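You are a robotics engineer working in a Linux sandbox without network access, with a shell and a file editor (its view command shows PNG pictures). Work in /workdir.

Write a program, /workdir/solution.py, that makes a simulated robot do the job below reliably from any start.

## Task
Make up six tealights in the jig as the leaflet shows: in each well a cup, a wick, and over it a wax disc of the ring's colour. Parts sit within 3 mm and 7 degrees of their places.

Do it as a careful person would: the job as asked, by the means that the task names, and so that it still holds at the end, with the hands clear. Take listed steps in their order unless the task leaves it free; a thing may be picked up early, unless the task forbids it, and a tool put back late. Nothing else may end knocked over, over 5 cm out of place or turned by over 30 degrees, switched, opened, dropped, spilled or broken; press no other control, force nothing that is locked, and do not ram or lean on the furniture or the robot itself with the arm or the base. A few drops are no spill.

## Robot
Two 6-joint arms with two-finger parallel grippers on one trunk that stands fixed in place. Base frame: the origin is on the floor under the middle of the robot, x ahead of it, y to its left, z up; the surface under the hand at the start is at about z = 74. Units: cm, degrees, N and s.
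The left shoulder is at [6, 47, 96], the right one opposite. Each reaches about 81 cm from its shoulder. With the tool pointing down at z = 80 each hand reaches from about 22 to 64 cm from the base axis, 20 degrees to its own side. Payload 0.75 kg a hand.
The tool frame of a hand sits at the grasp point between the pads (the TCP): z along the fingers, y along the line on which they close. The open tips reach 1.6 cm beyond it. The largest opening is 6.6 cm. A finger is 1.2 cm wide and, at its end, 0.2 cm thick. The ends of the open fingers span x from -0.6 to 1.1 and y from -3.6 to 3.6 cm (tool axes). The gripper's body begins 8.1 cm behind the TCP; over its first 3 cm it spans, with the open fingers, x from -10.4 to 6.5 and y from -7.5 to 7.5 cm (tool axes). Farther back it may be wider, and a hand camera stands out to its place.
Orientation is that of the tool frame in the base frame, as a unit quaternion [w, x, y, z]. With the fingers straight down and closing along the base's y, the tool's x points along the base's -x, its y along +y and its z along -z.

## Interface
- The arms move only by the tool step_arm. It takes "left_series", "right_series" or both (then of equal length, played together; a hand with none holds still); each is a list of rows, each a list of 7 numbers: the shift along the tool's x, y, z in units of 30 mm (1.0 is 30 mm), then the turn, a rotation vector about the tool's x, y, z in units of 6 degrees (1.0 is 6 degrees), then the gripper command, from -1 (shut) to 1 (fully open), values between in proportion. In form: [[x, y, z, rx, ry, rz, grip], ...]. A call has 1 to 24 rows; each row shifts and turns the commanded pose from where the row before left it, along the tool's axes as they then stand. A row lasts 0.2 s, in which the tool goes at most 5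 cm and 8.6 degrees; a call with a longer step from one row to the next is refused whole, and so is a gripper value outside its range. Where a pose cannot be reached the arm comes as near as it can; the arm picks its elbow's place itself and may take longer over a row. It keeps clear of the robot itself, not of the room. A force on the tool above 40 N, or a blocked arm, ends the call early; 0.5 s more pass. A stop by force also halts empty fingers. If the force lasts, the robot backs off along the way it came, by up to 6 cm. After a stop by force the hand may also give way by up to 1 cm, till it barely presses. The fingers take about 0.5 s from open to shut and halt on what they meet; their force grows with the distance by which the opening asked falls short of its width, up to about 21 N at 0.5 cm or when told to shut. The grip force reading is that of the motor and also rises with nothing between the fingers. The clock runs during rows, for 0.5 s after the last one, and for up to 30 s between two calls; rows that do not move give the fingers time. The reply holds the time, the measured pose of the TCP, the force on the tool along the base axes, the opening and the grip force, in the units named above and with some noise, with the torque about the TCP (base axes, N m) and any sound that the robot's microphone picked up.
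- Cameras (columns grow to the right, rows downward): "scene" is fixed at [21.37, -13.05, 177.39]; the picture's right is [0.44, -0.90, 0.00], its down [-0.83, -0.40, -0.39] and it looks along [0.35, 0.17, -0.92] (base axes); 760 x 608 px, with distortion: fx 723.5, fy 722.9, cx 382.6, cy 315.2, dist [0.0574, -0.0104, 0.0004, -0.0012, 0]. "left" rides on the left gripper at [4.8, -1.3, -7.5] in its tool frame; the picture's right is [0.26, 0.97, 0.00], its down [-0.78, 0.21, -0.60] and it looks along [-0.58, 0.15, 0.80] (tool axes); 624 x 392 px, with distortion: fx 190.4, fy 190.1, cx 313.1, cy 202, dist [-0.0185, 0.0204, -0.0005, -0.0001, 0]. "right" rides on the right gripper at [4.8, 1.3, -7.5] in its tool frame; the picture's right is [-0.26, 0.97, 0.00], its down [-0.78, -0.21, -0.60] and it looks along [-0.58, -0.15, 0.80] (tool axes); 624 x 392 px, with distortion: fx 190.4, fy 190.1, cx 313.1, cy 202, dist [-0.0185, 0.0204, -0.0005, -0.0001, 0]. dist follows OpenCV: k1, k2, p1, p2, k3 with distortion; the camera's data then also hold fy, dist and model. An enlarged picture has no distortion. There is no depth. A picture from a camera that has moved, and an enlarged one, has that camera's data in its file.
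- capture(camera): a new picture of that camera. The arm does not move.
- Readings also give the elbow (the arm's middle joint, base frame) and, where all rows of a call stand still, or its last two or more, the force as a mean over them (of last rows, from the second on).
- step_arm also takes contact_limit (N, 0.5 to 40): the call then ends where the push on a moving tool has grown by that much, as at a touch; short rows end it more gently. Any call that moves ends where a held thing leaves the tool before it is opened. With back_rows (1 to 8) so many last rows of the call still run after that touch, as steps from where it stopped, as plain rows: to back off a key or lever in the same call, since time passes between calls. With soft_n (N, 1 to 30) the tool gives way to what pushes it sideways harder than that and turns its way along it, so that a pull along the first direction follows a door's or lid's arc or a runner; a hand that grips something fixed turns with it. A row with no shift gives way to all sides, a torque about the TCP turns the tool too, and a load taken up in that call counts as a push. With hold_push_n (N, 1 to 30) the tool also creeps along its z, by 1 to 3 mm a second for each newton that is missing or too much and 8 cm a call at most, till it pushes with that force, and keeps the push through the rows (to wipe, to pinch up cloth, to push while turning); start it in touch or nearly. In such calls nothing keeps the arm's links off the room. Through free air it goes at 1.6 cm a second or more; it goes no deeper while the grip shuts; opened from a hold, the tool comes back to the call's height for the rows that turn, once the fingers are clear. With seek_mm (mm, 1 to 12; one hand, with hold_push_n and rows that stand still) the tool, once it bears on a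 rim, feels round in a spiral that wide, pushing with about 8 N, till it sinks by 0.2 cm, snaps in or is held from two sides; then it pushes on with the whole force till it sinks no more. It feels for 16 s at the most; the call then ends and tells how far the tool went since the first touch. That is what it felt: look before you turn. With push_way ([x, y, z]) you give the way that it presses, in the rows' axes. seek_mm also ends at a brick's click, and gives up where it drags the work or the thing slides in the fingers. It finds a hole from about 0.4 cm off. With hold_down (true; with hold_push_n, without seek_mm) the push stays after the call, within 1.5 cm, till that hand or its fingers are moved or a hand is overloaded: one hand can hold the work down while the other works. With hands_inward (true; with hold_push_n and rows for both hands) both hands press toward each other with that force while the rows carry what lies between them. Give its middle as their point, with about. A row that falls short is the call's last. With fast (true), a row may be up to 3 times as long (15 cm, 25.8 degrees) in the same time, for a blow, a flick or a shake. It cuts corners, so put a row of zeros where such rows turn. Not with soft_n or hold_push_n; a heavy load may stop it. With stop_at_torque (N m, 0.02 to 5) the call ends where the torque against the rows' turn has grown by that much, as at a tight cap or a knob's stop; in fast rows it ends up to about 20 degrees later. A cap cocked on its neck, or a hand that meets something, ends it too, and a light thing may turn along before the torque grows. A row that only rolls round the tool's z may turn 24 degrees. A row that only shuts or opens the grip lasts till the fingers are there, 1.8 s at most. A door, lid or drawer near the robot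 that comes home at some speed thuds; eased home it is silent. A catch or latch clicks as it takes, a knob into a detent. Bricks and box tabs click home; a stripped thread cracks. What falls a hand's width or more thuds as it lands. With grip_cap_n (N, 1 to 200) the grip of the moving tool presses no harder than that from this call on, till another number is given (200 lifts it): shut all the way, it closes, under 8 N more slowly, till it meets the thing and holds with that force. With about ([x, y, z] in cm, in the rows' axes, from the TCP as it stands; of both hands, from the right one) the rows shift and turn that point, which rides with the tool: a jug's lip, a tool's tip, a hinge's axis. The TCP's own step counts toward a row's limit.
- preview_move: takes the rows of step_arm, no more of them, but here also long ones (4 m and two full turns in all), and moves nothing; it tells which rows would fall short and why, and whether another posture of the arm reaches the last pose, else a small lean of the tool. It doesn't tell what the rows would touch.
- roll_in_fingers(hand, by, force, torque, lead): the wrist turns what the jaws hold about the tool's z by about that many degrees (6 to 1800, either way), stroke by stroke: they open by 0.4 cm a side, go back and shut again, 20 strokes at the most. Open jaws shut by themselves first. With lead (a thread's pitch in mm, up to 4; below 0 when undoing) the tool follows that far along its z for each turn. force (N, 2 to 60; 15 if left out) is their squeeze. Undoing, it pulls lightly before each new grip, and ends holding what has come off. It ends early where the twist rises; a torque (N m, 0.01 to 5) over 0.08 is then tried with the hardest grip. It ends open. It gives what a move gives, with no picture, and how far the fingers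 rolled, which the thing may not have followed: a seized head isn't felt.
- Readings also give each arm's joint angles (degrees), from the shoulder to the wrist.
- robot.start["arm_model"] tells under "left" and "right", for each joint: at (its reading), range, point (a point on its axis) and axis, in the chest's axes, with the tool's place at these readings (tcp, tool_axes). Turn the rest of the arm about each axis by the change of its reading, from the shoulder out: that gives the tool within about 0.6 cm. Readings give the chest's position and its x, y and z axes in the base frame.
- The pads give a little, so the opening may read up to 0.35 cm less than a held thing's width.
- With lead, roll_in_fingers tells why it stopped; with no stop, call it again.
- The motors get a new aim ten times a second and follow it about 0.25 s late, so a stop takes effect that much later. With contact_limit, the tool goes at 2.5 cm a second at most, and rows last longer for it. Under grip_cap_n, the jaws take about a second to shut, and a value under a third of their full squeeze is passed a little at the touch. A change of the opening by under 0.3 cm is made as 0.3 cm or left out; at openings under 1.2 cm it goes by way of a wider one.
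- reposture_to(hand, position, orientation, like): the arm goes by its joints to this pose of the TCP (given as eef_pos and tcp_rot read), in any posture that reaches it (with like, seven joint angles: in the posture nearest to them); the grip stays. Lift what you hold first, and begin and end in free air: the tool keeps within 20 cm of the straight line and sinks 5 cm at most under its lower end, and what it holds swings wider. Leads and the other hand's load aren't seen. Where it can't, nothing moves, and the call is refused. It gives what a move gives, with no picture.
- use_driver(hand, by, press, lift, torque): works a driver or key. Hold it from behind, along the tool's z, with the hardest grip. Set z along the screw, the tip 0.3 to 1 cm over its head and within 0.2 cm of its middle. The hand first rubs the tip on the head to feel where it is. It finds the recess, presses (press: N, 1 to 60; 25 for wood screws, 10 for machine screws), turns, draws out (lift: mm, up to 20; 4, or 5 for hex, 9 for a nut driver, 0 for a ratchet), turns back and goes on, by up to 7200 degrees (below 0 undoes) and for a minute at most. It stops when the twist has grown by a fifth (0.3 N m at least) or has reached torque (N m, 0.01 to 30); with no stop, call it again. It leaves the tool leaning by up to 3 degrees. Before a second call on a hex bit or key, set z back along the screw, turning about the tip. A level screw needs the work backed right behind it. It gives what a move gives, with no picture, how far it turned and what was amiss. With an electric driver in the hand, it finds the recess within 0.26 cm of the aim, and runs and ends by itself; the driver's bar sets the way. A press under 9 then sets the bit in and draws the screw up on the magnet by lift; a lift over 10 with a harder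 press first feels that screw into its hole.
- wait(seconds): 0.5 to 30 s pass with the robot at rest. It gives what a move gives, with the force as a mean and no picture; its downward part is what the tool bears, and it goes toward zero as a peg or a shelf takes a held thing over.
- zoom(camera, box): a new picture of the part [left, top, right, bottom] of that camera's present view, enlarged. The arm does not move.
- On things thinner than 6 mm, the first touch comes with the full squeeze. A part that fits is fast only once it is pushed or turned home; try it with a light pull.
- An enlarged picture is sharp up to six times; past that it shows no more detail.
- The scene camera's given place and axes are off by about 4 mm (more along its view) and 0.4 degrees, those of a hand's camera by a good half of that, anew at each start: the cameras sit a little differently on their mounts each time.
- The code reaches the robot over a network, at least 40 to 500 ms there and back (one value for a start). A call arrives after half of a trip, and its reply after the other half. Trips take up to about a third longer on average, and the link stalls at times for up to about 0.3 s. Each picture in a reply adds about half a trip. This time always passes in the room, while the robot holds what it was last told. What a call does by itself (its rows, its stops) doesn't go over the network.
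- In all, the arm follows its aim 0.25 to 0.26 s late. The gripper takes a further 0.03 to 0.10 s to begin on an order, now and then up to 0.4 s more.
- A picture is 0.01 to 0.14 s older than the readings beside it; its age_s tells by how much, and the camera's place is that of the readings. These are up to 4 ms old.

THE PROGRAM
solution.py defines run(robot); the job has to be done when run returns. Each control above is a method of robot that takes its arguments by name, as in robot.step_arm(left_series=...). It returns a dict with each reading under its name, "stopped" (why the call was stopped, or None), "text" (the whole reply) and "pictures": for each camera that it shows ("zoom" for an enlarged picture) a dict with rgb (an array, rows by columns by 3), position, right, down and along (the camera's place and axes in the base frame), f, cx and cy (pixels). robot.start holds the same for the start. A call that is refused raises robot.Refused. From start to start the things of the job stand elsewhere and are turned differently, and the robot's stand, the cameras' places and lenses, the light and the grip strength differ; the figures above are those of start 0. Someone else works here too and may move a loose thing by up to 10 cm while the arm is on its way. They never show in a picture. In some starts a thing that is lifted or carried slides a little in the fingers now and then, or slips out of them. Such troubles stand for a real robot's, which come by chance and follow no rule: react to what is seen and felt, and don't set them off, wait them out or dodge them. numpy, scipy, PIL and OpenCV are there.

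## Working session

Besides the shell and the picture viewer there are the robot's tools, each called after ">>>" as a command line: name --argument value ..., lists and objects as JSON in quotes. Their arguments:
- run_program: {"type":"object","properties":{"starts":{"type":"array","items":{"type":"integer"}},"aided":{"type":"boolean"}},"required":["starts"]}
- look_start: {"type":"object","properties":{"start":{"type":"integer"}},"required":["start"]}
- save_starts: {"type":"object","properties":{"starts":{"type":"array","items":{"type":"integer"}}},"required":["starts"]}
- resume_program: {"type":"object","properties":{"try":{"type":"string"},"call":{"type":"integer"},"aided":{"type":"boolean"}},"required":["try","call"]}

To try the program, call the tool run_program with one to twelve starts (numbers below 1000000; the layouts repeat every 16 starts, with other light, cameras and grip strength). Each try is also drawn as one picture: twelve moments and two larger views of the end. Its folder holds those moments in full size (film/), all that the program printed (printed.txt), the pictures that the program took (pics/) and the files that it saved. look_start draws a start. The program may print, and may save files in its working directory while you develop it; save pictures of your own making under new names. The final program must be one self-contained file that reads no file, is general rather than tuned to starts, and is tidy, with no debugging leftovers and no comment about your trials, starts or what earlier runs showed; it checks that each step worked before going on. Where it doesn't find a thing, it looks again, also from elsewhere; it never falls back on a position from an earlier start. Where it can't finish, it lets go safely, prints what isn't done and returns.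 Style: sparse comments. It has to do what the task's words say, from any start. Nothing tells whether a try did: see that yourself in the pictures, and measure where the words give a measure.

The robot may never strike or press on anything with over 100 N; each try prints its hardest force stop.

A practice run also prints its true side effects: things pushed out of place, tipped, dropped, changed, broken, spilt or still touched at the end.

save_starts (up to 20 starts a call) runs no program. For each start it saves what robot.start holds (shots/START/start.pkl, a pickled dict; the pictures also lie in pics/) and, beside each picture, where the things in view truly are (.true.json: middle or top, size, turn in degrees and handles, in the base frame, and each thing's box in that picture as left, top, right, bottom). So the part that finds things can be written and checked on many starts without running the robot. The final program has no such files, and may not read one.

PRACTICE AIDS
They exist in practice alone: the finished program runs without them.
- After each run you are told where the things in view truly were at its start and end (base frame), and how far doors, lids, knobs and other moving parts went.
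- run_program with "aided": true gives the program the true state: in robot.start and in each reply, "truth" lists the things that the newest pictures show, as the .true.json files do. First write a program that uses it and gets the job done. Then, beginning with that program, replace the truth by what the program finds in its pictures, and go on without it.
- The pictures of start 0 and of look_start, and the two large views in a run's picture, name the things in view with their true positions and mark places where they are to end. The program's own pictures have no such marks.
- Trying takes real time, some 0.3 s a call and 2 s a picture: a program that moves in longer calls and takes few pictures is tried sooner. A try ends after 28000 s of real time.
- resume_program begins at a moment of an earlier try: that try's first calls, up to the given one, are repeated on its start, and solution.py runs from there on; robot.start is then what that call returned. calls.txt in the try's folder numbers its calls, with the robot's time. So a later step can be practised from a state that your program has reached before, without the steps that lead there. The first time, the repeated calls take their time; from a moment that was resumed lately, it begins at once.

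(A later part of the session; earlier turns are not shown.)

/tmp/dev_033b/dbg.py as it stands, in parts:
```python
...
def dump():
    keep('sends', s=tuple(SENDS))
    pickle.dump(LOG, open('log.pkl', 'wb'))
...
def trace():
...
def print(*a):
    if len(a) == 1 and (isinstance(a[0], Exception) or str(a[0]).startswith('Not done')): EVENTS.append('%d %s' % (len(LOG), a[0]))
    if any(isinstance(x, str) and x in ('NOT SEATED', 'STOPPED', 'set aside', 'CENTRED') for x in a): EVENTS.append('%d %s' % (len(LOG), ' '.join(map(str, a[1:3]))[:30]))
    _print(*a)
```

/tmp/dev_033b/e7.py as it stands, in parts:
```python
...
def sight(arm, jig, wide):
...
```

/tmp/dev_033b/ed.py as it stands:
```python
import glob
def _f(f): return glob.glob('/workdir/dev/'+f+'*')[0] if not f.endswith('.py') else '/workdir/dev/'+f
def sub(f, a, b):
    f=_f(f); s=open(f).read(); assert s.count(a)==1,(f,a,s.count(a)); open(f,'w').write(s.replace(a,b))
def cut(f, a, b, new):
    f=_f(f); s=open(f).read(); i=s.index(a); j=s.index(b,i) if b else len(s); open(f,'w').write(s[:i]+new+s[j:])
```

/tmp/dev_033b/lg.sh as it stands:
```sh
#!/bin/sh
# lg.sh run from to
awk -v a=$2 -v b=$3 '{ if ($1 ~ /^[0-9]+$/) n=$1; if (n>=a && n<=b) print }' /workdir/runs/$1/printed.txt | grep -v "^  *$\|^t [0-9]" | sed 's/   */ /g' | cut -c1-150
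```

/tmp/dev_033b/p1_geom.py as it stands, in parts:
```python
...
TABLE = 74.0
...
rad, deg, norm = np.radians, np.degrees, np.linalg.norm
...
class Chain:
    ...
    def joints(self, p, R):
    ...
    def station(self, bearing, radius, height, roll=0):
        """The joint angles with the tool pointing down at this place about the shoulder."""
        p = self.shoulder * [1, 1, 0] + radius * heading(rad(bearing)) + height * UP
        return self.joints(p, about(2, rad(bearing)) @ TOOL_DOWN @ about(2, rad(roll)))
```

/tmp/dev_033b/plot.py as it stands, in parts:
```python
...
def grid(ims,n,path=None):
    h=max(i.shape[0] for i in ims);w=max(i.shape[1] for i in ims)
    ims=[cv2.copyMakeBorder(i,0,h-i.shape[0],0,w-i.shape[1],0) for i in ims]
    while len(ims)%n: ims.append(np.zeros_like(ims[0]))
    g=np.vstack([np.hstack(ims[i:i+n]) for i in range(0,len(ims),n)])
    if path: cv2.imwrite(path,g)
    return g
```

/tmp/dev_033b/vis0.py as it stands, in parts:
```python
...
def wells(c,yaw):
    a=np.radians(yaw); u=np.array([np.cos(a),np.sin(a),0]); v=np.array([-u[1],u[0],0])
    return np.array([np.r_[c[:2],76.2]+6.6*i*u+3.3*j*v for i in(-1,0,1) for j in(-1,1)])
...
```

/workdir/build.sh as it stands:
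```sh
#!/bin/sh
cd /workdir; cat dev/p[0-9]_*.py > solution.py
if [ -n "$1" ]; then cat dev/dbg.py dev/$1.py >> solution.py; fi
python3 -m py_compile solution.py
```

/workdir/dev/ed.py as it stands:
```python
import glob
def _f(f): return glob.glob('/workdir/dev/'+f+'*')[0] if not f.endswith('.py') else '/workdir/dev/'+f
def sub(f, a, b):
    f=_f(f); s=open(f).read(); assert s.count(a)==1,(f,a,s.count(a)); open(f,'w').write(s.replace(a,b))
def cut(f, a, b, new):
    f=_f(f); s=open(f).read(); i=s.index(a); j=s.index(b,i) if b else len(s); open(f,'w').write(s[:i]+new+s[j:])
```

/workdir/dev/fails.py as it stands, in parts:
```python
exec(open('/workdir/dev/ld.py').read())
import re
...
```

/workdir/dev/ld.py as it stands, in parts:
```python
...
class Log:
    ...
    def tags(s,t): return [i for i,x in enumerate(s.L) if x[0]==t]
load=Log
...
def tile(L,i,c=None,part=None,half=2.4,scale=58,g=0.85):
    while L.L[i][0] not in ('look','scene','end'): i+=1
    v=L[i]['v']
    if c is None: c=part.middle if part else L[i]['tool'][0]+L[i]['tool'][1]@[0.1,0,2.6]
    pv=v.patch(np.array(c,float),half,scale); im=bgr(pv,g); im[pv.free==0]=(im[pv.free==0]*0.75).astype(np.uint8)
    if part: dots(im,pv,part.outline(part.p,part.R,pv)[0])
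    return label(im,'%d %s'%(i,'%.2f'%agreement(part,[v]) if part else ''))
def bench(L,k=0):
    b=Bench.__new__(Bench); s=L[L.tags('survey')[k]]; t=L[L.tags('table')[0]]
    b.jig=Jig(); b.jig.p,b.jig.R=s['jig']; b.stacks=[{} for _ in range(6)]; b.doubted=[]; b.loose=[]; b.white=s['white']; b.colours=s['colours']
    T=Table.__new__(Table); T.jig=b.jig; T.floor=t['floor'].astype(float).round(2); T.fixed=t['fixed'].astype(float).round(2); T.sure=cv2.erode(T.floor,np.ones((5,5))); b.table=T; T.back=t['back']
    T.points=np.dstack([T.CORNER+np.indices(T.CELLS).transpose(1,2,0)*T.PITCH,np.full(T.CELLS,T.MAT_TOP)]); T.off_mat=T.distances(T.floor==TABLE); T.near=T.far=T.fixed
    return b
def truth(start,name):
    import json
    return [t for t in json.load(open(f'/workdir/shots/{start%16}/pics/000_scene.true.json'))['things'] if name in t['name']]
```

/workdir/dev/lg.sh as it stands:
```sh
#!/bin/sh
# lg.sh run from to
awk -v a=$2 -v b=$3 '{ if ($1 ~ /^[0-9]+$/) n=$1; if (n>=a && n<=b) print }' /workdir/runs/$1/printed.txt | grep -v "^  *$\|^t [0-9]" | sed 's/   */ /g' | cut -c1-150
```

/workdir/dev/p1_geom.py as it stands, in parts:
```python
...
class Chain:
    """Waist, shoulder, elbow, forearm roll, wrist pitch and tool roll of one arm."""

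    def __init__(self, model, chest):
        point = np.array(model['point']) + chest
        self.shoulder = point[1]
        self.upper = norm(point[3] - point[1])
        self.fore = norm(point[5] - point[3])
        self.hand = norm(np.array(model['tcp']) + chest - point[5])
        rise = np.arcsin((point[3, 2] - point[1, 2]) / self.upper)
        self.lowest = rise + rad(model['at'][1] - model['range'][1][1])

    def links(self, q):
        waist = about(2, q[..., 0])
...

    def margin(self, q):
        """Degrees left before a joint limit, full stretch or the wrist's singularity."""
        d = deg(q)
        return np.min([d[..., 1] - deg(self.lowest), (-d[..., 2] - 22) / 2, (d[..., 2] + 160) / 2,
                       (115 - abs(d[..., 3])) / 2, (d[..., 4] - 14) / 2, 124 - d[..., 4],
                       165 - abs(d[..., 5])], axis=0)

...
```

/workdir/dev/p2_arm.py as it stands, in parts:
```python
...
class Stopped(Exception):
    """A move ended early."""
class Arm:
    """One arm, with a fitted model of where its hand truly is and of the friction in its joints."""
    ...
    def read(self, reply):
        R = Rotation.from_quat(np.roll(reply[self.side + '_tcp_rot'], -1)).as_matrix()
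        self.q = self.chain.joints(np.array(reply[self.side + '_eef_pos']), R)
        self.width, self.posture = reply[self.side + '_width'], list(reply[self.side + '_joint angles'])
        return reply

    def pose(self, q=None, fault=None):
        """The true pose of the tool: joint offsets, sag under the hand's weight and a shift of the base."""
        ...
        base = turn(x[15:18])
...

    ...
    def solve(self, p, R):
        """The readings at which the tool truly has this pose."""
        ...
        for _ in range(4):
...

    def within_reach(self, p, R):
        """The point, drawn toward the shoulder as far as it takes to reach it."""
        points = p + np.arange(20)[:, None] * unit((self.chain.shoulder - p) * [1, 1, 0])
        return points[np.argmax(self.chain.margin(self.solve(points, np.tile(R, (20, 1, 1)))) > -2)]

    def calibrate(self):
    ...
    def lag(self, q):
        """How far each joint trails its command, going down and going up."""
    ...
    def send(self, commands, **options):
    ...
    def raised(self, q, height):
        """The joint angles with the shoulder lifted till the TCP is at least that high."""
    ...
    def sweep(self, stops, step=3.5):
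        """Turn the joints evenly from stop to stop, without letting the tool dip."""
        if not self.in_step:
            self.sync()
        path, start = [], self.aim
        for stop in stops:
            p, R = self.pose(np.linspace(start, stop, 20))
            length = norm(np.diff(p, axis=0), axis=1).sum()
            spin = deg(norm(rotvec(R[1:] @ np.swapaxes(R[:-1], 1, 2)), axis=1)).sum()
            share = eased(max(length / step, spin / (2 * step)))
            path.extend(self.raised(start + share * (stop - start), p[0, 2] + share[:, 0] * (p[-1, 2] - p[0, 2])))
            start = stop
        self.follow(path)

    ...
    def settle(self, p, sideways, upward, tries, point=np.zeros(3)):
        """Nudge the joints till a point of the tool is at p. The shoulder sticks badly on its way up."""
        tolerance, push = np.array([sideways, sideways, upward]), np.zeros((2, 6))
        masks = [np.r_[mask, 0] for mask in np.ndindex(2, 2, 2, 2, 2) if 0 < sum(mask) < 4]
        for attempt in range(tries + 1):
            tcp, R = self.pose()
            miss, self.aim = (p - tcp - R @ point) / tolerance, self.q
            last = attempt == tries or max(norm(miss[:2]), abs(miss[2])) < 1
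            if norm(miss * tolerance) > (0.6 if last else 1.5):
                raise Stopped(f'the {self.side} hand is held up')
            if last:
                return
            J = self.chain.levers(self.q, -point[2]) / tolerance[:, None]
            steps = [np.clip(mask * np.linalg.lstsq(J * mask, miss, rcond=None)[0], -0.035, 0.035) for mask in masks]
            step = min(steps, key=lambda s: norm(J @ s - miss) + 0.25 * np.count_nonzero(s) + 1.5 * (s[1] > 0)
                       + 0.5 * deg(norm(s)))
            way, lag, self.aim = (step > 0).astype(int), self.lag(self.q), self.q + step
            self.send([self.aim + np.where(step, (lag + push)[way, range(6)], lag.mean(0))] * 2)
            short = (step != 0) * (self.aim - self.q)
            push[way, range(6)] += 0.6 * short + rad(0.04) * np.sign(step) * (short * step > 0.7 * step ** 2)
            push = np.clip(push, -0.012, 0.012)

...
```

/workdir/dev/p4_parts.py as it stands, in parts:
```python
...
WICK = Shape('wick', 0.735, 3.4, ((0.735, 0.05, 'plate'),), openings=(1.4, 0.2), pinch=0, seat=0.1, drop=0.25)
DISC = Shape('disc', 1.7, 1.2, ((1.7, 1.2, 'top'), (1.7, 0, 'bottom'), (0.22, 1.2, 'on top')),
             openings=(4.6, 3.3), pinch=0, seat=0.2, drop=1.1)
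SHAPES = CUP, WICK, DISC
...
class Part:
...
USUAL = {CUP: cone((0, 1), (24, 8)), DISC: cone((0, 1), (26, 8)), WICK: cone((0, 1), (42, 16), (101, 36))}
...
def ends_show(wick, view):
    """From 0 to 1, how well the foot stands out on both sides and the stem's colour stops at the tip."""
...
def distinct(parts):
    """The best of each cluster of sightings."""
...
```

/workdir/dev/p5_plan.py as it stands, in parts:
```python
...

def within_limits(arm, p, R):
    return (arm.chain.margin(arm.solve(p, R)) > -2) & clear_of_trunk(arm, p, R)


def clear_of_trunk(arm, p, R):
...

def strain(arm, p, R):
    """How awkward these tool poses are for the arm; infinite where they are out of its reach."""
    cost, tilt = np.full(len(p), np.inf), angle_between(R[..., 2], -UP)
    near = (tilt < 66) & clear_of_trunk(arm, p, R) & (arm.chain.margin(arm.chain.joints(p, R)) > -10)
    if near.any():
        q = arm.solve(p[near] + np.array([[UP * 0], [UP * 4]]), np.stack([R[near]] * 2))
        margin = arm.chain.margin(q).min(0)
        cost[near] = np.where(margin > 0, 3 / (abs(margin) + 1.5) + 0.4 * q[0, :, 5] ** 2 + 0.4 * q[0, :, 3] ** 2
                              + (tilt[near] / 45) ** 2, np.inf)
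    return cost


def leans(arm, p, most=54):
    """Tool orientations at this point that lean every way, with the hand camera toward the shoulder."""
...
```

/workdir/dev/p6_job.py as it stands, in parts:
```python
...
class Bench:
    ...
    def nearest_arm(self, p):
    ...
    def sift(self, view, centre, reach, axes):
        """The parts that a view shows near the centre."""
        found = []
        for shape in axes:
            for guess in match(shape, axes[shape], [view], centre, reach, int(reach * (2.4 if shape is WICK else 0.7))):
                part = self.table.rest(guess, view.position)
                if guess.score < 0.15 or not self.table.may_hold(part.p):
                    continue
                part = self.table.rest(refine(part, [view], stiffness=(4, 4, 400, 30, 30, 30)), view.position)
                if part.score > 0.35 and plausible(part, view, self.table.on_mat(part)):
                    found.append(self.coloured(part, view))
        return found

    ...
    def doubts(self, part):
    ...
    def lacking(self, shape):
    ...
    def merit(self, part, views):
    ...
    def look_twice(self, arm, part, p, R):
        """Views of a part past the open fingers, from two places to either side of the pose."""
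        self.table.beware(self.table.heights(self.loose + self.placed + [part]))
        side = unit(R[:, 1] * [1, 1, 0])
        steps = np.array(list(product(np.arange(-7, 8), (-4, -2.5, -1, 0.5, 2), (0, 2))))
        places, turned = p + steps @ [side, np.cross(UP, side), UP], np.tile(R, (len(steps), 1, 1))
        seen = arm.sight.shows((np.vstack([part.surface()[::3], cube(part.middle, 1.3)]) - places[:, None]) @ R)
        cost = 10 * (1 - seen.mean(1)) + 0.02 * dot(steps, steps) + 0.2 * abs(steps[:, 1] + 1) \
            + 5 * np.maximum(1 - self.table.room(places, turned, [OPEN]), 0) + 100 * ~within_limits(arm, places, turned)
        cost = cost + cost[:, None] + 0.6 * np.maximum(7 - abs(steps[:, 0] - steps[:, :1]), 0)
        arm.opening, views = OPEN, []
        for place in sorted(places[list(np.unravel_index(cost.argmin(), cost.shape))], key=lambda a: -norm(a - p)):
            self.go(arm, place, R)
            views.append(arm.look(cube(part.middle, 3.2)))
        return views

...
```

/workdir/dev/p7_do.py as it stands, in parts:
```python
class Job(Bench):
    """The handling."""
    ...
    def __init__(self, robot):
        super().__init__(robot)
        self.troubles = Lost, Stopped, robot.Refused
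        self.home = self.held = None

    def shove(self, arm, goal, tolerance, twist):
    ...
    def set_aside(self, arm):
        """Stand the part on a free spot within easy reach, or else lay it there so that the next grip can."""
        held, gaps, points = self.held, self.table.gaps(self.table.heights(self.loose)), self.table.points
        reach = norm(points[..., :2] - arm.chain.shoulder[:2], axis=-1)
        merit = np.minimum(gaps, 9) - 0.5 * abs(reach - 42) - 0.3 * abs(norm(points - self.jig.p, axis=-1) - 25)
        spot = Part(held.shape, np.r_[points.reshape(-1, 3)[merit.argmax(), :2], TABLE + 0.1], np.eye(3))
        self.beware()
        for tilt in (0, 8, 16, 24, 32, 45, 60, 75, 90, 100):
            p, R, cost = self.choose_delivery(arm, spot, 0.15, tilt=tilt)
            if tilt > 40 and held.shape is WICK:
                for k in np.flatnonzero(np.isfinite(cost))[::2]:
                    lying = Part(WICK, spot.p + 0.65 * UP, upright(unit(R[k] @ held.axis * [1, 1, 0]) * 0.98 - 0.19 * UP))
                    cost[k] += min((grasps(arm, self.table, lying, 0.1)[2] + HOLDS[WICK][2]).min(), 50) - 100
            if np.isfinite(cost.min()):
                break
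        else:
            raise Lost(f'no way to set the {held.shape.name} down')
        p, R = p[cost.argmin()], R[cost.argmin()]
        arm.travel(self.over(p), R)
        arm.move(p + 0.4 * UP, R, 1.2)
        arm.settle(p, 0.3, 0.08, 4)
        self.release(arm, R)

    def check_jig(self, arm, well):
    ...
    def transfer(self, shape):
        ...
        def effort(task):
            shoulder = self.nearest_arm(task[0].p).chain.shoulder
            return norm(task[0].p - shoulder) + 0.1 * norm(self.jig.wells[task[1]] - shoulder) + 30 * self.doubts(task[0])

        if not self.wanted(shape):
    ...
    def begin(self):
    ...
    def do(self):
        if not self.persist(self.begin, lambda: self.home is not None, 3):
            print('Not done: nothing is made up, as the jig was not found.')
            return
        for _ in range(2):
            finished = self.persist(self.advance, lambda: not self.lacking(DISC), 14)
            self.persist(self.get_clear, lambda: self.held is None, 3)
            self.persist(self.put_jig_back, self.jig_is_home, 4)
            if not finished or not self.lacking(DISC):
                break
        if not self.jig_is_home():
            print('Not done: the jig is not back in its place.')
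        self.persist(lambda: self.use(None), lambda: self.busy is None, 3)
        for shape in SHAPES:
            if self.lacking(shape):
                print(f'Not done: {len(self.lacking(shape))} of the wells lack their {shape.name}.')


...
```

View /workdir/pics/a.png

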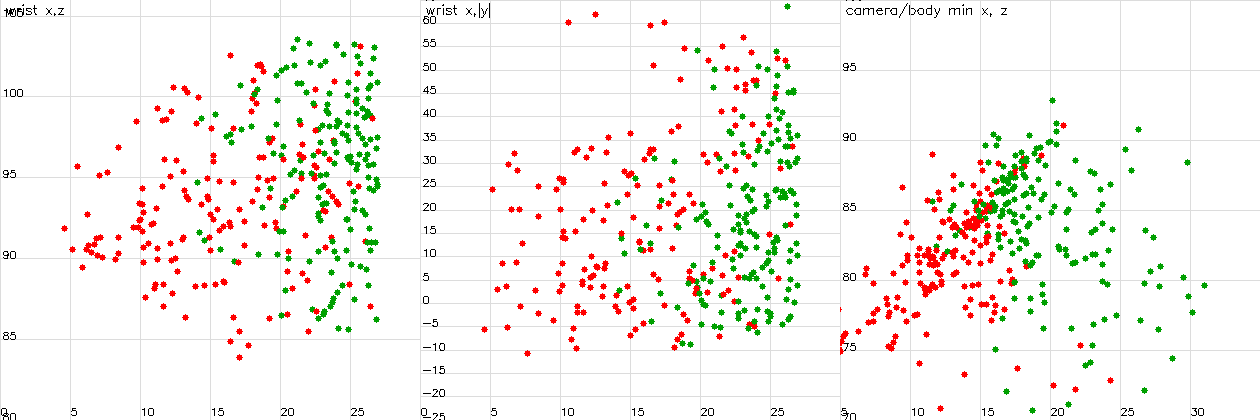

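```bash
cd /workdir && cat > /tmp/t25.py <<'EOF'
exec(open('/workdir/dev/ld.py').read())
import re
L=load('034_start0'); rows=L.L[L.tags('probe')[0]][1]['rows']
P=np.array([r[1] for r in rows]); R=np.array([r[2] for r in rows]); bad=np.array(['body' in r[5] for r in rows]); print(bad.sum(), sum('every' in r[5] for r in rows), 'hand',norm(rows[0][1]-rows[0][4]))
def clear(x,n):
    X,Z=x[:2]; S=x[2:].reshape(n,4); out=[]
    for sy in (1,-1):
        C=P[:,None]+(S[:,:3]*[1,sy,1])@np.swapaxes(R,1,2); dx,dz=C[...,0]-X,C[...,2]-Z
        out.append((np.where((dx>0)&(dz>0),np.hypot(dx,dz),np.maximum(dx,dz))-S[:,3]))
    return np.concatenate(out,1).min(1)
x0=np.r_[15,82, 0,3,0,4, 0,4,-10,6, -7,0,-11,6, 0,0,-20,6]
f=lambda x:np.r_[np.maximum(0.3+clear(x,4)*np.where(bad,1,-1),0),0.03*(x-x0)]
r=least_squares(f,x0,loss='soft_l1'); x=r.x; c=clear(x,4); print(x[:2],x[2:].reshape(-1,4)); print('bad but clear',np.sort(c[bad])[-12:]); print('ok but not',np.sort(c[~bad])[:12])
# simple rule: points in tool frame, box
for name,pts in (('a',[[0,0,1.6],[0,3.3,1.6],[0,-3.3,1.6],[-10,0,-11],[5,0,-9],[0,7,-10],[0,-7,-10],[0,0,-20]]),):
    C=P[:,None]+np.array(pts,float)@np.swapaxes(R,1,2)
    for X in (17,18,19,20,21):
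        print(X,[ (Z,int((bad&~(v:=((C[...,0]<X)&(C[...,2]<Z)).any(1))).sum()),int((~bad&v).sum())) for Z in (86,88,90,92,94)])
EOF
python3 /tmp/t25.py
```

```text
169 171 hand 19.97177508385271
[13.41 80.89] [[ -0.06   2.02  -1.13   7.45]
 [ -0.45   2.63  -7.69   9.72]
 [-10.9    2.43 -11.82   4.74]
 [  0.7    0.97 -19.48   7.21]]
bad but clear [-0.24 -0.15 -0.1  -0.08 -0.04 -0.01  0.02  0.06  0.11  0.14  0.44  1.23]
ok but not [-0.68 -0.18 -0.17 -0.15 -0.1  -0.06 -0.04  0.04  0.06  0.09  0.11  0.17]
17 [(86, 73, 2), (88, 54, 8), (90, 38, 15), (92, 33, 23), (94, 28, 29)]
18 [(86, 47, 5), (88, 30, 15), (90, 17, 24), (92, 11, 36), (94, 8, 44)]
19 [(86, 32, 15), (88, 17, 29), (90, 8, 42), (92, 4, 55), (94, 3, 62)]
20 [(86, 18, 26), (88, 5, 48), (90, 0, 61), (92, 0, 76), (94, 0, 83)]
21 [(86, 10, 46), (88, 3, 67), (90, 0, 84), (92, 0, 96), (94, 0, 102)]
```

```bash
cd /workdir && cat > /tmp/ed5.py <<'EOF'
exec(open('/workdir/dev/ed.py').read())
sub('p1_geom','''    """Waist, shoulder, elbow, forearm roll, wrist pitch and tool roll of one arm."""
''','''    """Waist, shoulder, elbow, forearm roll, wrist pitch and tool roll of one arm."""
    TRUNK = np.array([13.4, 80.9])  # x and z of its upper front edge
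    BALLS = np.array([[x, side * y, z, radius] for side in (-1, 1) for x, y, z, radius in (
        (0, 2, -1.1, 7.5), (-0.4, 2.6, -7.7, 9.7), (-10.9, 2.4, -11.8, 4.8), (0.7, 1, -19.5, 7.2))])
''')
sub('p1_geom','''    def margin(self, q):
        """Degrees left before a joint limit, full stretch or the wrist's singularity."""
''','''    def clearance(self, q):
        """How far the balls round the hand that the robot keeps off its trunk are from it."""
        p, R = self.pose(q)
        beyond = (p[..., None, :] + self.BALLS[:, :3] @ np.swapaxes(R, -1, -2))[..., ::2] - self.TRUNK
        return (norm(np.maximum(beyond, 0), axis=-1) - self.BALLS[:, 3]).min(-1)

    def margin(self, q):
        """About the degrees left before a joint limit, full stretch, the wrist's singularity or the trunk."""
''')
sub('p1_geom','''165 - abs(d[..., 5])], axis=0)''','''165 - abs(d[..., 5]), 3 * self.clearance(q) - 3], axis=0)''')
sub('p2_arm','''            path.extend(self.raised(start + share * (stop - start), p[0, 2] + share[:, 0] * (p[-1, 2] - p[0, 2])))
''','''            q = self.raised(start + share * (stop - start), p[0, 2] + share[:, 0] * (p[-1, 2] - p[0, 2]))
            path.extend(self.raised(q, self.pose(q)[0][:, 2] + 2 * np.maximum(0.3 - self.chain.clearance(q), 0)))
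''')
sub('p2_arm','''        return points[np.argmax(self.chain.margin(self.solve(points, np.tile(R, (20, 1, 1)))) > -2)]
''','''        return points[np.argmax(self.reaches(points, R))]
''')
sub('p2_arm','''    def within_reach(''','''    def reaches(self, points, R):
        return self.chain.margin(self.solve(points, np.tile(R, (len(points), 1, 1)))) > -2

    def within_reach(''')
cut('p5_plan','def within_limits(','def strain(','')
sub('p5_plan','''near = (tilt < 66) & clear_of_trunk(arm, p, R) & (arm.chain.margin(arm.chain.joints(p, R)) > -10)''','''near = tilt < 66
    near[near] = arm.chain.margin(arm.chain.joints(p[near], R[near])) > -10 if near.any() else False''')
sub('p6_job','100 * ~within_limits(arm, places, turned)','100 * ~arm.reaches(places, R)')
sub('p7_do','''        self.home = self.held = None
''','''        self.home, self.held, self.tried = None, None, []
''')
sub('p7_do','''        spot = Part(held.shape, np.r_[points.reshape(-1, 3)[merit.argmax(), :2], TABLE + 0.1], np.eye(3))
''','''        for place in self.tried:
            merit -= 5 * (norm((points - place)[..., :2], axis=-1) < 5)
        spot = Part(held.shape, np.r_[points.reshape(-1, 3)[merit.argmax(), :2], TABLE + 0.1], np.eye(3))
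        self.tried.append(spot.p)
''')
sub('p7_do','''        arm.settle(p, 0.3, 0.08, 4)
''','''        arm.settle(p, 0.3, 0.08, 4)
        self.tried = []
''')
sub('p2_arm','''            if norm(miss * tolerance) > (0.6 if last else 1.5):
                raise Stopped(f'the {self.side} hand is held up')
            if last:
''','''            if last and norm(miss * tolerance) > 0.15:
                self.command_rest()
            if norm(miss * tolerance) > (0.6 if last else 1.5):
                raise Stopped(f'the {self.side} hand is held up')
            if last:
'''.replace('''            if last and norm(miss * tolerance) > 0.15:
                self.command_rest()
''','''            if attempt == tries and norm(miss * tolerance) > 0.15:
                self.send([self.q + self.lag(self.q).mean(0)])
'''))
EOF
python3 /tmp/ed5.py; cat > dev/e18.py <<'EOF'
def run(robot):
  try:
    job=Job(robot); trace(); t0=time.time()
    job.begin()
    print(' '*2000); print('%.0f s'%(time.time()-t0),[[round(p.score,2) for p in job.loose if p.shape is h] for h in SHAPES])
  finally: dump()
EOF
./build.sh e18; python3 - <<'EOF'
exec(open('/workdir/dev/ld.py').read())
import pickle
class Rb: pass
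for st in (0,9):
    r=Rb(); r.start=pickle.load(open(f'/workdir/shots/{st}/start.pkl','rb')); a=Arm(r,'left'); print(a.sight.free.mean(), [round(float(a.chain.clearance(a.chain.station(*s))),1) for s in ((-66,22,98),(90,35,107,-90),(90,11,107,-90),(0,11,107,-90),(-20,27,107))], a.chain.clearance(a.q))
    t=time.time(); R=leans(a,np.array([30,0,77.])); print(np.isfinite(strain(a,np.tile([30,0,77.],(len(R),1)),R)).mean(), time.time()-t)
EOF
```

```text
0.6308174712192569 [10.7, 19.7, 19.7, 19.7, 24.7] 26.814596749532967
0.6275862068965518 0.004282474517822266
0.6309482927786499 [10.7, 19.7, 19.7, 19.7, 24.7] 20.22698640521698
0.6275862068965518 0.004229545593261719
```

```bash
cd /workdir && cat > dev/svy.py <<'EOF'
exec(open('/workdir/dev/ld.py').read())
def resurvey(run,st):
    L=load(run); b=bench(L,0); first=L.tags('survey')[0]; ks=[k for k in L.tags('scene') if k<first][-18:]
    centres = [np.array([x, y, TABLE + 1.5]) for x, y in product((31, 48, 65), np.arange(-42.5, 45, 17))]
    found=[]; t0=time.time()
    for k,c in zip(ks,centres):
        v=L[k]['v']
        for p in b.sift(v,c,12.5,{WICK:USUAL[WICK]}): p.k=k; p.e=ends_show(p,v); found.append(p)
    T=[np.array(t['centre']) for t in truth(st,'wick')]; kept=distinct(found)
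    print(run,'%.0fs'%(time.time()-t0),' '.join('%s%.2f/%.1f/t%d'%('*' if min(norm((p.middle-t)[:2]) for t in T)<2 else '',p.score,p.e,p.tilt) for p in kept[:10]), 'missed',[t for t in T if all(norm((p.middle-t)[:2])>2 for p in kept)])
    return L,kept
if __name__=='__main__':
    ims=[]
    for run in sys.argv[1:]:
        L,kept=resurvey(run,int(run.split('start')[1]))
        ims+=[tile(L,p.k,part=p,half=2.3,scale=26) for p in kept[:10]]+[np.zeros((119,119,3),np.uint8)]*max(10-len(kept),0)
    grid(ims,10,'/workdir/pics/a.png')
EOF
python3 dev/svy.py 033_start0 033_start3 033_start4 033_start6 033_start9 033_start11
```

```text
033_start0 21s *0.82/0.8/t1 *0.80/0.8/t0 *0.78/0.7/t0 *0.76/0.6/t0 0.75/0.7/t0 *0.75/0.7/t0 missed []
033_start3 21s *0.75/0.8/t0 *0.69/0.7/t0 *0.68/0.8/t0 0.67/0.8/t0 *0.68/1.0/t100 *0.66/0.8/t98 missed []
033_start4 20s *0.82/0.8/t0 *0.79/0.9/t0 *0.76/0.9/t0 *0.76/0.8/t0 0.75/0.7/t100 *0.63/0.5/t0 missed []
033_start6 21s *0.80/0.7/t0 *0.78/0.8/t0 *0.77/0.9/t0 *0.76/0.6/t0 0.74/0.5/t0 *0.69/0.8/t0 missed []
033_start9 19s *0.79/0.9/t0 *0.76/0.9/t0 0.78/0.7/t99 *0.71/0.2/t100 *0.71/0.8/t103 *0.50/0.6/t0 missed []
033_start11 20s *0.84/0.8/t0 0.83/0.7/t0 *0.74/0.6/t0 *0.70/1.0/t100 *0.65/1.0/t100 *0.58/0.7/t100 0.41/1.0/t3 0.48/0.6/t103 missed []
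```

View /workdir/pics/a.png

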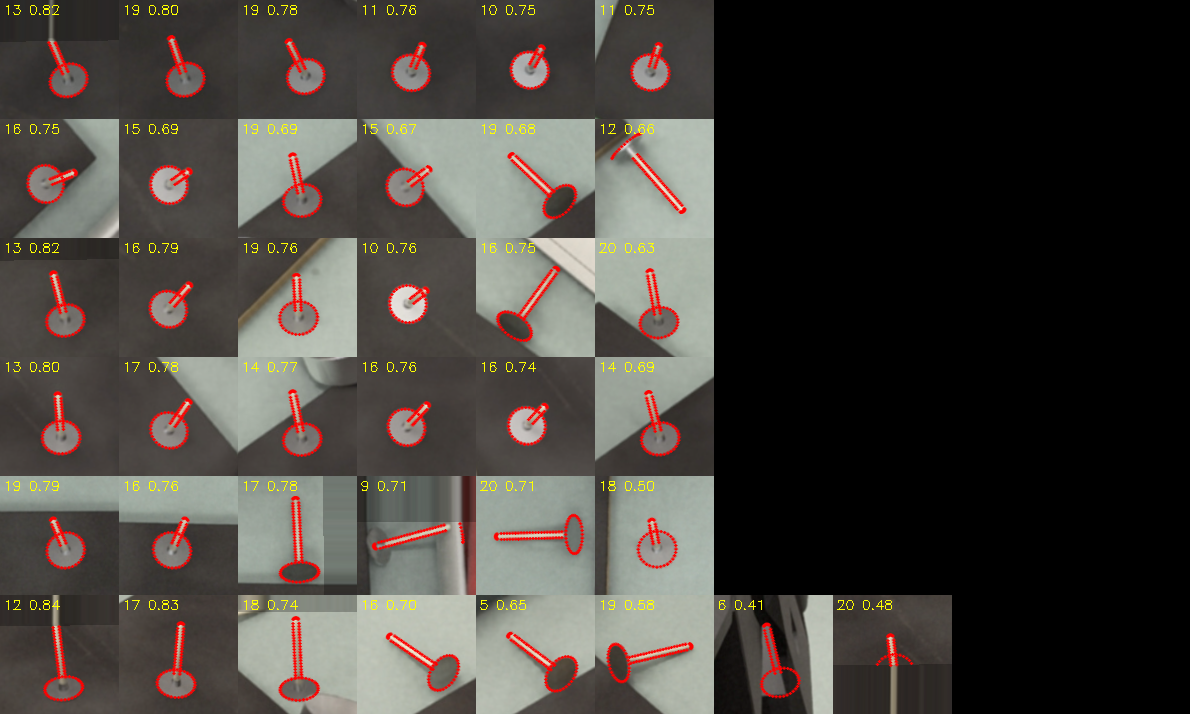

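```bash
cd /workdir && cat > /tmp/ed6.py <<'EOF'
exec(open('/workdir/dev/ed.py').read())
sub('p6_job','int(reach * (2.4 if shape is WICK else 0.7))):','int(reach * 0.8)):')
sub('p7_do','''            shoulder = self.nearest_arm(task[0].p).chain.shoulder
            return norm(task[0].p - shoulder) + 0.1 * norm(self.jig.wells[task[1]] - shoulder) + 30 * self.doubts(task[0])
''','''            part, well = task
            shoulder = self.nearest_arm(part.p).chain.shoulder
            return norm(part.p - shoulder) + 0.1 * norm(self.jig.wells[well] - shoulder) + 30 * self.doubts(part) \\
                + 100 * max(0.6 - part.score, 0)
''')
sub('p7_do','not self.lacking(DISC), 14)','not self.lacking(DISC), 20)')
EOF
python3 /tmp/ed6.py; python3 dev/svy.py 033_start9 033_start11; ./build.sh e14
```

```text
033_start9 19s *0.79/0.9/t0 *0.76/0.9/t0 0.78/0.7/t99 *0.71/0.2/t100 *0.71/0.8/t103 *0.50/0.6/t0 missed []
033_start11 19s *0.84/0.8/t0 0.83/0.7/t0 *0.74/0.7/t0 *0.70/1.0/t100 *0.65/1.0/t100 *0.58/0.7/t100 0.48/0.6/t103 missed []
```

>>> run_program --starts '[19,20,25,27]'

```text
start 19: the program ran to its end; ended at 5141 s after 2542 calls; force stops 0; side effects: none; picture: runs/035_start19/film.png
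truly, at the start (base frame, cm): tealight jig middle [56.7, -4.0, 75.1], turned 180.0 degrees; tealight cup middle [45.8, 30.9, 75.6], turned -90.0 degrees; wick middle [65.8, 37.2, 74.4], turned -148.0 degrees; cream wax disc middle [58.2, -20.0, 75.5], turned 164.0 degrees; tealight cup middle [41.5, 11.9, 75.3], turned -83.0 degrees; wick middle [66.8, 10.8, 74.4], turned -146.0 degrees; red wax disc middle [49.0, -21.1, 75.5], turned -92.0 degrees; tealight cup middle [62.0, 12.3, 75.4], turned 71.0 degrees; wick middle [60.1, 34.2, 76.6], turned 172.0 degrees; green wax disc middle [55.5, -31.1, 75.5], turned -100.0 degrees; tealight cup middle [55.7, 32.2, 75.6], turned 10.0 degrees; wick middle [59.7, -28.7, 76.6], turned 174.0 degrees; red wax disc middle [63.1, -34.2, 75.5], turned -113.0 degrees; tealight cup middle [66.7, 28.0, 75.6], turned 53.0 degrees; wick middle [66.1, -39.1, 76.6], turned 109.0 degrees; green wax disc middle [66.9, -17.4, 75.3], turned 14.0 degrees
truly, at the end (base frame, cm): tealight jig middle [56.6, -3.6, 75.1], turned 177.0 degrees; tealight cup middle [50.1, 0.0, 76.3], turned -145.0 degrees; wick middle [56.6, -0.3, 77.4], turned -111.0 degrees; cream wax disc middle [58.2, -20.0, 75.5], turned 164.0 degrees; tealight cup middle [56.7, -0.3, 76.3], turned -77.0 degrees; wick middle [68.4, 10.2, 74.4], turned 125.0 degrees; red wax disc middle [49.0, -21.1, 75.5], turned -92.0 degrees; tealight cup middle [62.9, -7.2, 76.3], turned 62.0 degrees; wick middle [50.0, 0.0, 77.4], turned 162.0 degrees; green wax disc middle [55.5, -31.1, 75.5], turned -100.0 degrees; tealight cup middle [63.3, -0.6, 76.3], turned -33.0 degrees; wick middle [49.8, -6.4, 77.4], turned -158.0 degrees; red wax disc middle [63.1, -34.2, 75.5], turned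 -113.0 degrees; tealight cup middle [56.4, -6.8, 76.3], turned 12.0 degrees; wick middle [56.3, -6.8, 77.4], turned 150.0 degrees; green wax disc middle [66.9, -17.4, 75.3], turned 14.0 degrees
                                                                                                                                                                                                                                                                                                                                                                                                                                                                                                                                                                                                                                                                                                                                                                                                                                                                                                                                                                                                                                                                                                                                                                                                                                                                                                                                                                                                                                                                                                                                                                                                                                                                                                                                                                                                                                                                                                                                                 
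t 5141 placed 10 events: 191 SA; 200 the wick is not in the fingers as it was; 203 SA; 231 NS 4; 232 no wick there; 262 the wick is not in the fingers as it was; 264 no wick there; 288 no room to grip the wick; 312 no room to grip the wick; 336 no room to grip the wick; 416 no wick in sight; 496 no wick in sight; 576 no wick in sight; 656 no wick in sight; 736 no wick in sight; 816 no wick in sight; 896 no wick in sight; 976 no wick in sight; 1056 no wick in sight; 1136 no wick in sight; 1216 no wick in sight; 1240 no room to grip the wick; 1264 no room to grip the wick; 1288 no room to grip the wick; 1296 Not done: 2

start 20: the program ran to its end; ended at 6900 s after 2856 calls; force stops 0; side effects: none; picture: runs/035_start20/film.png
truly, at the start (base frame, cm): tealight jig middle [46.2, -2.8, 75.1], turned -2.0 degrees; tealight cup middle [48.0, 40.9, 75.4], turned 144.0 degrees; wick middle [68.6, 37.9, 75.7], turned 162.0 degrees; cream wax disc middle [54.7, -23.2, 75.5], turned -88.0 degrees; tealight cup middle [47.3, 29.0, 75.6], turned 90.0 degrees; wick middle [62.8, 16.6, 75.7], turned 167.0 degrees; red wax disc middle [46.2, -17.4, 75.5], turned -167.0 degrees; tealight cup middle [47.3, 22.0, 75.6], turned 90.0 degrees; wick middle [59.3, 34.1, 76.6], turned 164.0 degrees; green wax disc middle [58.7, -30.1, 75.5], turned 114.0 degrees; tealight cup middle [64.2, 34.3, 75.6], turned 73.0 degrees; wick middle [62.5, -25.5, 76.6], turned -175.0 degrees; red wax disc middle [67.3, -32.3, 75.5], turned -131.0 degrees; tealight cup middle [60.0, 28.1, 75.6], turned -16.0 degrees; wick middle [48.8, -29.6, 76.6], turned -155.0 degrees; green wax disc middle [52.6, -14.8, 75.5], turned 112.0 degrees
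truly, at the end (base frame, cm): tealight jig middle [46.8, -2.5, 75.1], turned -7.0 degrees; tealight cup middle [52.9, -6.6, 76.3], turned 20.0 degrees; wick middle [47.1, 0.7, 77.4], turned 92.0 degrees; cream wax disc middle [54.7, -23.2, 75.5], turned -88.0 degrees; tealight cup middle [40.6, 1.5, 76.3], turned 38.0 degrees; wick middle [53.6, 0.0, 77.4], turned 134.0 degrees; red wax disc middle [46.2, -17.4, 75.5], turned -167.0 degrees; tealight cup middle [47.2, 0.7, 76.3], turned 54.0 degrees; wick middle [40.5, 1.5, 77.4], turned 147.0 degrees; green wax disc middle [58.7, -30.1, 75.5], turned 114.0 degrees; tealight cup middle [46.4, -5.8, 76.3], turned 13.0 degrees; wick middle [46.3, -5.7, 77.4], turned -157.0 degrees; red wax disc middle [67.3, -32.3, 75.5], turned -131.0 degrees; tealight cup middle [53.7, -0.1, 76.3], turned -56.0 degrees; wick middle [39.8, -4.9, 77.4], turned -128.0 degrees; green wax disc middle [52.6, -14.8, 75.5], turned 112.0 degrees
                                                                                                                                                                                                                                                                                                                                                                                                                                                                                                                                                                                                                                                                                                                                                                                                                                                                                                                                                                                                                                                                                                                                                                                                                                                                                                                                                                                                                                                                 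                                                                                                                                                                                                                                                                                                                                                                                                                                                                                            
t 6897 placed 11 events: 189 no room to grip the wick; 226 no room to grip the wick; 250 no room to grip the wick; 319 no wick in sight; 388 no wick in sight; 457 no wick in sight; 526 no wick in sight; 595 no wick in sight; 664 no wick in sight; 733 no wick in sight; 802 no wick in sight; 871 no wick in sight; 940 no wick in sight; 1009 no wick in sight; 1078 no wick in sight; 1147 no wick in sight; 1216 no wick in sight; 1285 no wick in sight; 1354 no wick in sight; 1423 no wick in sight; 1492 no wick in sight; 1498 Not done: 1 of the wells lack their wick.; 1498 Not done: 6 of the wells lack their disc.

start 25: the program ran to its end; ended at 7350 s after 3462 calls; force stops 0; side effects: none; picture: runs/035_start25/film.png
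truly, at the start (base frame, cm): tealight jig middle [49.8, -3.2, 75.1], turned -98.0 degrees; tealight cup middle [54.1, 30.7, 75.6], turned -68.0 degrees; wick middle [60.0, 11.7, 75.7], turned 143.0 degrees; cream wax disc middle [47.0, -20.0, 75.5], turned -69.0 degrees; tealight cup middle [65.6, 12.4, 75.3], turned -27.0 degrees; wick middle [65.0, 27.6, 76.6], turned -150.0 degrees; red wax disc middle [66.8, -34.6, 75.5], turned 99.0 degrees; tealight cup middle [43.5, 12.3, 75.4], turned 86.0 degrees; wick middle [58.3, 38.1, 74.4], turned -171.0 degrees; green wax disc middle [57.2, -33.3, 75.5], turned 128.0 degrees; tealight cup middle [57.9, 19.1, 75.6], turned 74.0 degrees; wick middle [66.3, -26.8, 76.6], turned -180.0 degrees; red wax disc middle [47.3, -35.0, 75.5], turned -90.0 degrees; tealight cup middle [63.0, 35.3, 75.6], turned 156.0 degrees; wick middle [59.5, -40.6, 75.8], turned 2.0 degrees; green wax disc middle [57.4, -24.0, 75.5], turned 72.0 degrees
truly, at the end (base frame, cm): tealight jig middle [50.7, -3.4, 75.1], turned -100.0 degrees; tealight cup middle [48.5, 3.7, 76.3], turned -115.0 degrees; wick middle [54.8, 2.7, 77.4], turned 117.0 degrees; cream wax disc middle [47.0, -20.0, 75.5], turned -69.0 degrees; tealight cup middle [52.8, -10.4, 76.3], turned -37.0 degrees; wick middle [48.4, 3.7, 77.4], turned -173.0 degrees; red wax disc middle [66.8, -34.6, 75.5], turned 99.0 degrees; tealight cup middle [55.0, 2.6, 76.3], turned 102.0 degrees; wick middle [47.3, -2.7, 77.4], turned 48.0 degrees; green wax disc middle [57.2, -33.3, 75.5], turned 128.0 degrees; tealight cup middle [53.9, -3.9, 76.3], turned 46.0 degrees; wick middle [46.7, -9.0, 76.9], turned 145.0 degrees; red wax disc middle [47.3, -35.0, 75.5], turned -90.0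 degrees; tealight cup middle [47.4, -2.8, 76.3], turned 99.0 degrees; wick middle [45.9, -9.8, 77.3], turned -51.0 degrees; green wax disc middle [57.4, -24.0, 75.5], turned 72.0 degrees
                                                                                                                                                                                                                                                                                                                                                                                                                                                                                                                                                                                                                                                                                                                                                                                                                                                                                                                                                                                                                                                                                                                                                                                                                                                                                                                                                                                                                                                                                                                                                                                                                                                                                                                                                                                                                                                                                                                                                  
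t 7349 placed 9 events: 148 the wick is not in the fingers as it was; 150 no wick there; 180 the wick is not in the fingers as it was; 183 SA; 198 NS 1; 199 no wick there; 232 SA; 257 NS 1; 258 no wick there; 304 SA; 316 SA; 328 NS 1; 329 no wick there; 414 no wick in sight; 486 no wick in sight; 558 no wick in sight; 630 no wick in sight; 702 no wick in sight; 774 no wick in sight; 846 no wick in sight; 918 no wick in sight; 990 no wick in sight; 1062 no wick in sight; 1134 no wick in sight; 1206 no wick in sight; 1278 no wick in sight; 1350 no wick in sight; 1422 no wick in sight; 1494 no wick in sight; 1566 no wic

start 27: the program ran to its end; ended at 6151 s after 2800 calls; force stops 1, the hardest at 40 N; side effects: none; picture: runs/035_start27/film.png
truly, at the start (base frame, cm): tealight jig middle [46.9, 4.4, 75.1], turned -84.0 degrees; tealight cup middle [46.5, 21.7, 75.6], turned -3.0 degrees; wick middle [68.8, 26.7, 75.7], turned 149.0 degrees; cream wax disc middle [60.5, -27.3, 75.5], turned 70.0 degrees; tealight cup middle [67.4, 21.6, 75.5], turned 128.0 degrees; wick middle [53.5, 23.5, 76.6], turned -164.0 degrees; red wax disc middle [66.7, -18.4, 75.5], turned 105.0 degrees; tealight cup middle [59.3, 33.1, 75.6], turned 86.0 degrees; wick middle [69.3, 32.1, 74.4], turned 79.0 degrees; green wax disc middle [57.6, -21.7, 75.5], turned -88.0 degrees; tealight cup middle [57.8, 38.8, 75.6], turned 79.0 degrees; wick middle [65.0, -8.5, 74.4], turned 2.0 degrees; red wax disc middle [48.4, -28.5, 75.5], turned -6.0 degrees; tealight cup middle [66.6, 37.5, 75.6], turned -148.0 degrees; wick middle [45.2, -9.3, 74.4], turned -175.0 degrees; green wax disc middle [51.8, -12.4, 75.5], turned 168.0 degrees
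truly, at the end (base frame, cm): tealight jig middle [46.0, 3.8, 75.1], turned -82.0 degrees; tealight cup middle [41.8, 9.9, 76.3], turned -40.0 degrees; wick middle [42.7, 3.3, 77.4], turned 102.0 degrees; cream wax disc middle [60.5, -27.3, 75.5], turned 70.0 degrees; tealight cup middle [50.1, -2.3, 76.3], turned 30.0 degrees; wick middle [41.7, 9.8, 77.4], turned -174.0 degrees; red wax disc middle [66.7, -18.4, 75.5], turned 105.0 degrees; tealight cup middle [42.7, 3.4, 76.3], turned 40.0 degrees; wick middle [48.2, 10.9, 77.4], turned 53.0 degrees; green wax disc middle [57.6, -21.7, 75.5], turned -88.0 degrees; tealight cup middle [48.3, 10.8, 76.3], turned 34.0 degrees; wick middle [65.0, -8.5, 74.4], turned 2.0 degrees; red wax disc middle [48.4, -28.5, 75.5], turned -6.0 degrees; tealight cup middle [43.6, -3.1, 76.3], turned 142.0 degrees; wick middle [43.5, -3.1, 77.4], turned 173.0 degrees; green wax disc middle [51.8, -12.4, 75.5], turned 168.0 degrees
                                                                                                                                                                                                                                                                                                                                                                                                                                                                                                                                                                                                                                                                                                                                                                                                                                                                                                                                                                                                                                                                                                                                                                                                                                                                                                                                                                                                                                                                      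                                                                                                                                                                                                                                                                                                                                                                                                                                                                           
t 6150 placed 10 events: 29 STOPPED stopped in row 18 (lef; 157 SA; 182 NS 5; 183 no wick there; 213 SA; 225 SA; 254 no room to grip the wick; 278 no room to grip the wick; 302 no room to grip the wick; 374 no wick in sight; 446 no wick in sight; 518 no wick in sight; 590 no wick in sight; 662 no wick in sight; 734 no wick in sight; 806 no wick in sight; 857 no wick there; 929 no wick in sight; 1001 no wick in sight; 1073 no wick in sight; 1096 no wick there; 1168 no wick in sight; 1240 no wick in sight; 1312 no wick in sight; 1384 no wick in sight; 1456 no wick in sight; 1461 Not done: 2 of the wells lack their wick.
```

```bash
cd /workdir; sh dev/lg.sh 035_start19 176 290 | grep -v "jig d" | cut -c1-135; echo; sh dev/lg.sh 035_start20 184 190 | cut -c1-135
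```

```text
 176 716 settle [-0.4 -0.9 -1.5] (0.3, 0.5, 3) [-0.7, -0.5, 2.3]
 176 718 settle [ 0.2 -0.1 -0.1] (0.05, 0.08, 12) [-5.4, -7.7, 2.6]
 178 725 SEATED 2 <wick [34.23 -3.17 75.7 ] t0@19 s0.50> off [0.08 0.08 0.03]
 181 740 ident <wick [65.68 35.75 74.58] t101@88 s0.70> hover -0.14
 182 740 grasp left tilt 15 beta 90 [-1.05 0. 1.44] q [ -7. 21. -45. -12. 54. 89.] room [-0.06]
 184 751 ident <wick [65.7 35.73 74.61] t101@88 s0.63> hover -0.11
 185 751 grasp left tilt 15 beta 90 [-1.05 0. 1.44] q [ -7. 21. -45. -11. 54. 88.] room [-0.06]
 185 759 settle [ 0.7 -0.3 -0.4] (0.1, 0.06, 6) [-17.8, 1.0, 2.7]
 187 766 held [-0.99 -0.01 1.4 ] beta 91 d [ 0.04 -0.01 0.01] 0.8 deg s0.64 w 0.08
 188 783 settle [ 1. -0.4 0.1] (0.3, 0.08, 4) [-0.6, -0.2, 0.2]
 190 790 ident <wick [32.66 15.12 74.73] t101@-80 s0.69> hover 0.01
 191 790 set aside
 193 804 ident <wick [32.67 15.06 74.77] t101@-80 s0.65> hover 0.05
 194 804 grasp left tilt 26 beta 75 [1.44 0. 1.91] q [-57. 29. -64. 11. 78. 17.] room [-0.02]
 196 811 ident <wick [32.63 15.04 74.83] t101@-79 s0.69> hover 0.11
 197 811 grasp left tilt 26 beta 75 [1.44 0. 1.91] q [-57. 29. -64. 10. 78. 17.] room [-0.02]
 197 819 settle [ 0.1 0. -0.5] (0.1, 0.06, 6) [-3.1, 5.6, 2.3]
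 199 826 held [ 1.47 -0. 1.87] beta 75 d [ 0.01 -0. 0.01] 0.2 deg s0.23 w 0.16
the wick is not in the fingers as it was
 200 839 settle [ 1. 0. -0.4] (0.3, 0.08, 4) [-6.7, 3.1, 5.1]
 202 847 ident <wick [32.51 15.76 73.98] t0@106 s0.74> hover -0.02
 203 847 set aside
 205 857 survey [33.79 0.03 76.2 ] 7.13 [0, 3, 6] [0, 3, 6]
 208 863 ident <wick [32.53 15.74 73.99] t1@129 s0.53> hover -0.01
 209 863 grasp left tilt 1 beta 0 [0.1 0. 3.6] q [-51. 49. -95. 1. 42. -1.] room [1.88]
 209 872 settle [ 0. -0.5 0.2] (0.1, 0.06, 6) [-0.4, -0.3, -1.9]
 211 878 held [0.1 0. 3.62] beta 1 d [-0.01 0. -0. ] 0.1 deg s0.53 w 0.08
 214 883 held [ 0.1 -0. 3.62] beta 1 d [-0. -0. 0.] 0.0 deg s0.47 w 0.08
 216 886 settle [-0.1 0.4 0.2] (0.3, 0.5, 3) [1.2, -2.5, 2.9]
 216 889 settle [-0.1 0.2 0.3] (0.05, 0.08, 12) [-4.6, 6.7, -1.7]
 218 896 SEATED 3 <wick [33.34 3.36 75.7 ] t0@11 s0.48> off [ 0.02 -0. 0.06]
 221 910 ident <wick [ 68.23 -28.21 74.9 ] t0@-104 s0.71> hover 0.00
 222 910 grasp right tilt 23 beta 22 [0.98 0. 3.27] q [ 16. 21. -41. 3. 47. 3.] room [1.52]
 222 918 settle [ 0.8 0.2 -0.2] (0.1, 0.06, 6) [2.2, 0.2, 3.3]
 224 925 held [1.1 0.02 3.23] beta 21 d [0.04 0.02 0.01] 2.1 deg s0.62 w 0.16
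 227 932 held [1.1 0.02 3.23] beta 20 d [ 0. 0. -0.] 0.6 deg s0.51 w 0.16
 229 934 settle [-0.3 -0.3 -0.8] (0.3, 0.5, 3) [-6.9, -8.2, 2.9]
 229 936 settle [0.1 0.1 0. ] (0.05, 0.08, 12) [-0.4, -0.3, 3.1]
 231 942 NOT SEATED 4 <wick [40.71 -2.3 75.68] t0@-21 s0.40> off [0.04 0.02 0.01]
no wick there
 252 951 survey [33.79 0.03 76.2 ] 7.13 [0, 1, 6] [0, 2, 6]
 255 984 ident <wick [66.8 12.78 74.55] t101@-89 s0.65> hover -0.17
 256 984 grasp left tilt 39 beta 105 [1.7 0. 1.08] q [-36. 11. -32. 29. 34. 42.] room [-0.39]
 258 993 ident <wick [66.75 12.78 74.62] t101@-90 s0.65> hover -0.10
 259 993 grasp left tilt 39 beta 105 [1.7 0. 1.08] q [-36. 11. -33. 29. 34. 43.] room [-0.39]
 259 1007 settle [ 0.6 -0.9 4. ] (0.1, 0.06, 6) [0.6, -0.6, -0.3]
 261 1014 held [ 2.84 -0. 2.25] beta 87 d [ 1.04 -0. 0.92] 18.1 deg s0.24 w 0.00
the wick is not in the fingers as it was
 262 1030 settle [ 1.1 -1.5 1.1] (0.3, 0.08, 4) [-1.8, 0.8, 0.3]
no wick there
 284 1049 survey [33.79 0.03 76.2 ] 7.13 [0, 1, 6] [0, 2, 6]
 287 1086 ident <wick [69.44 11.68 74.61] t101@-134 s0.60> hover -0.11
no room to grip the wick

 185 961 SEATED 3 <wick [33.5 2.66 75.66] t0@119 s0.57> off [-0.02 0.01 0.02]
 188 979 ident <wick [ 67.6 -17.38 74.7 ] t101@3 s0.57> hover -0.02
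no room to grip the wick
```

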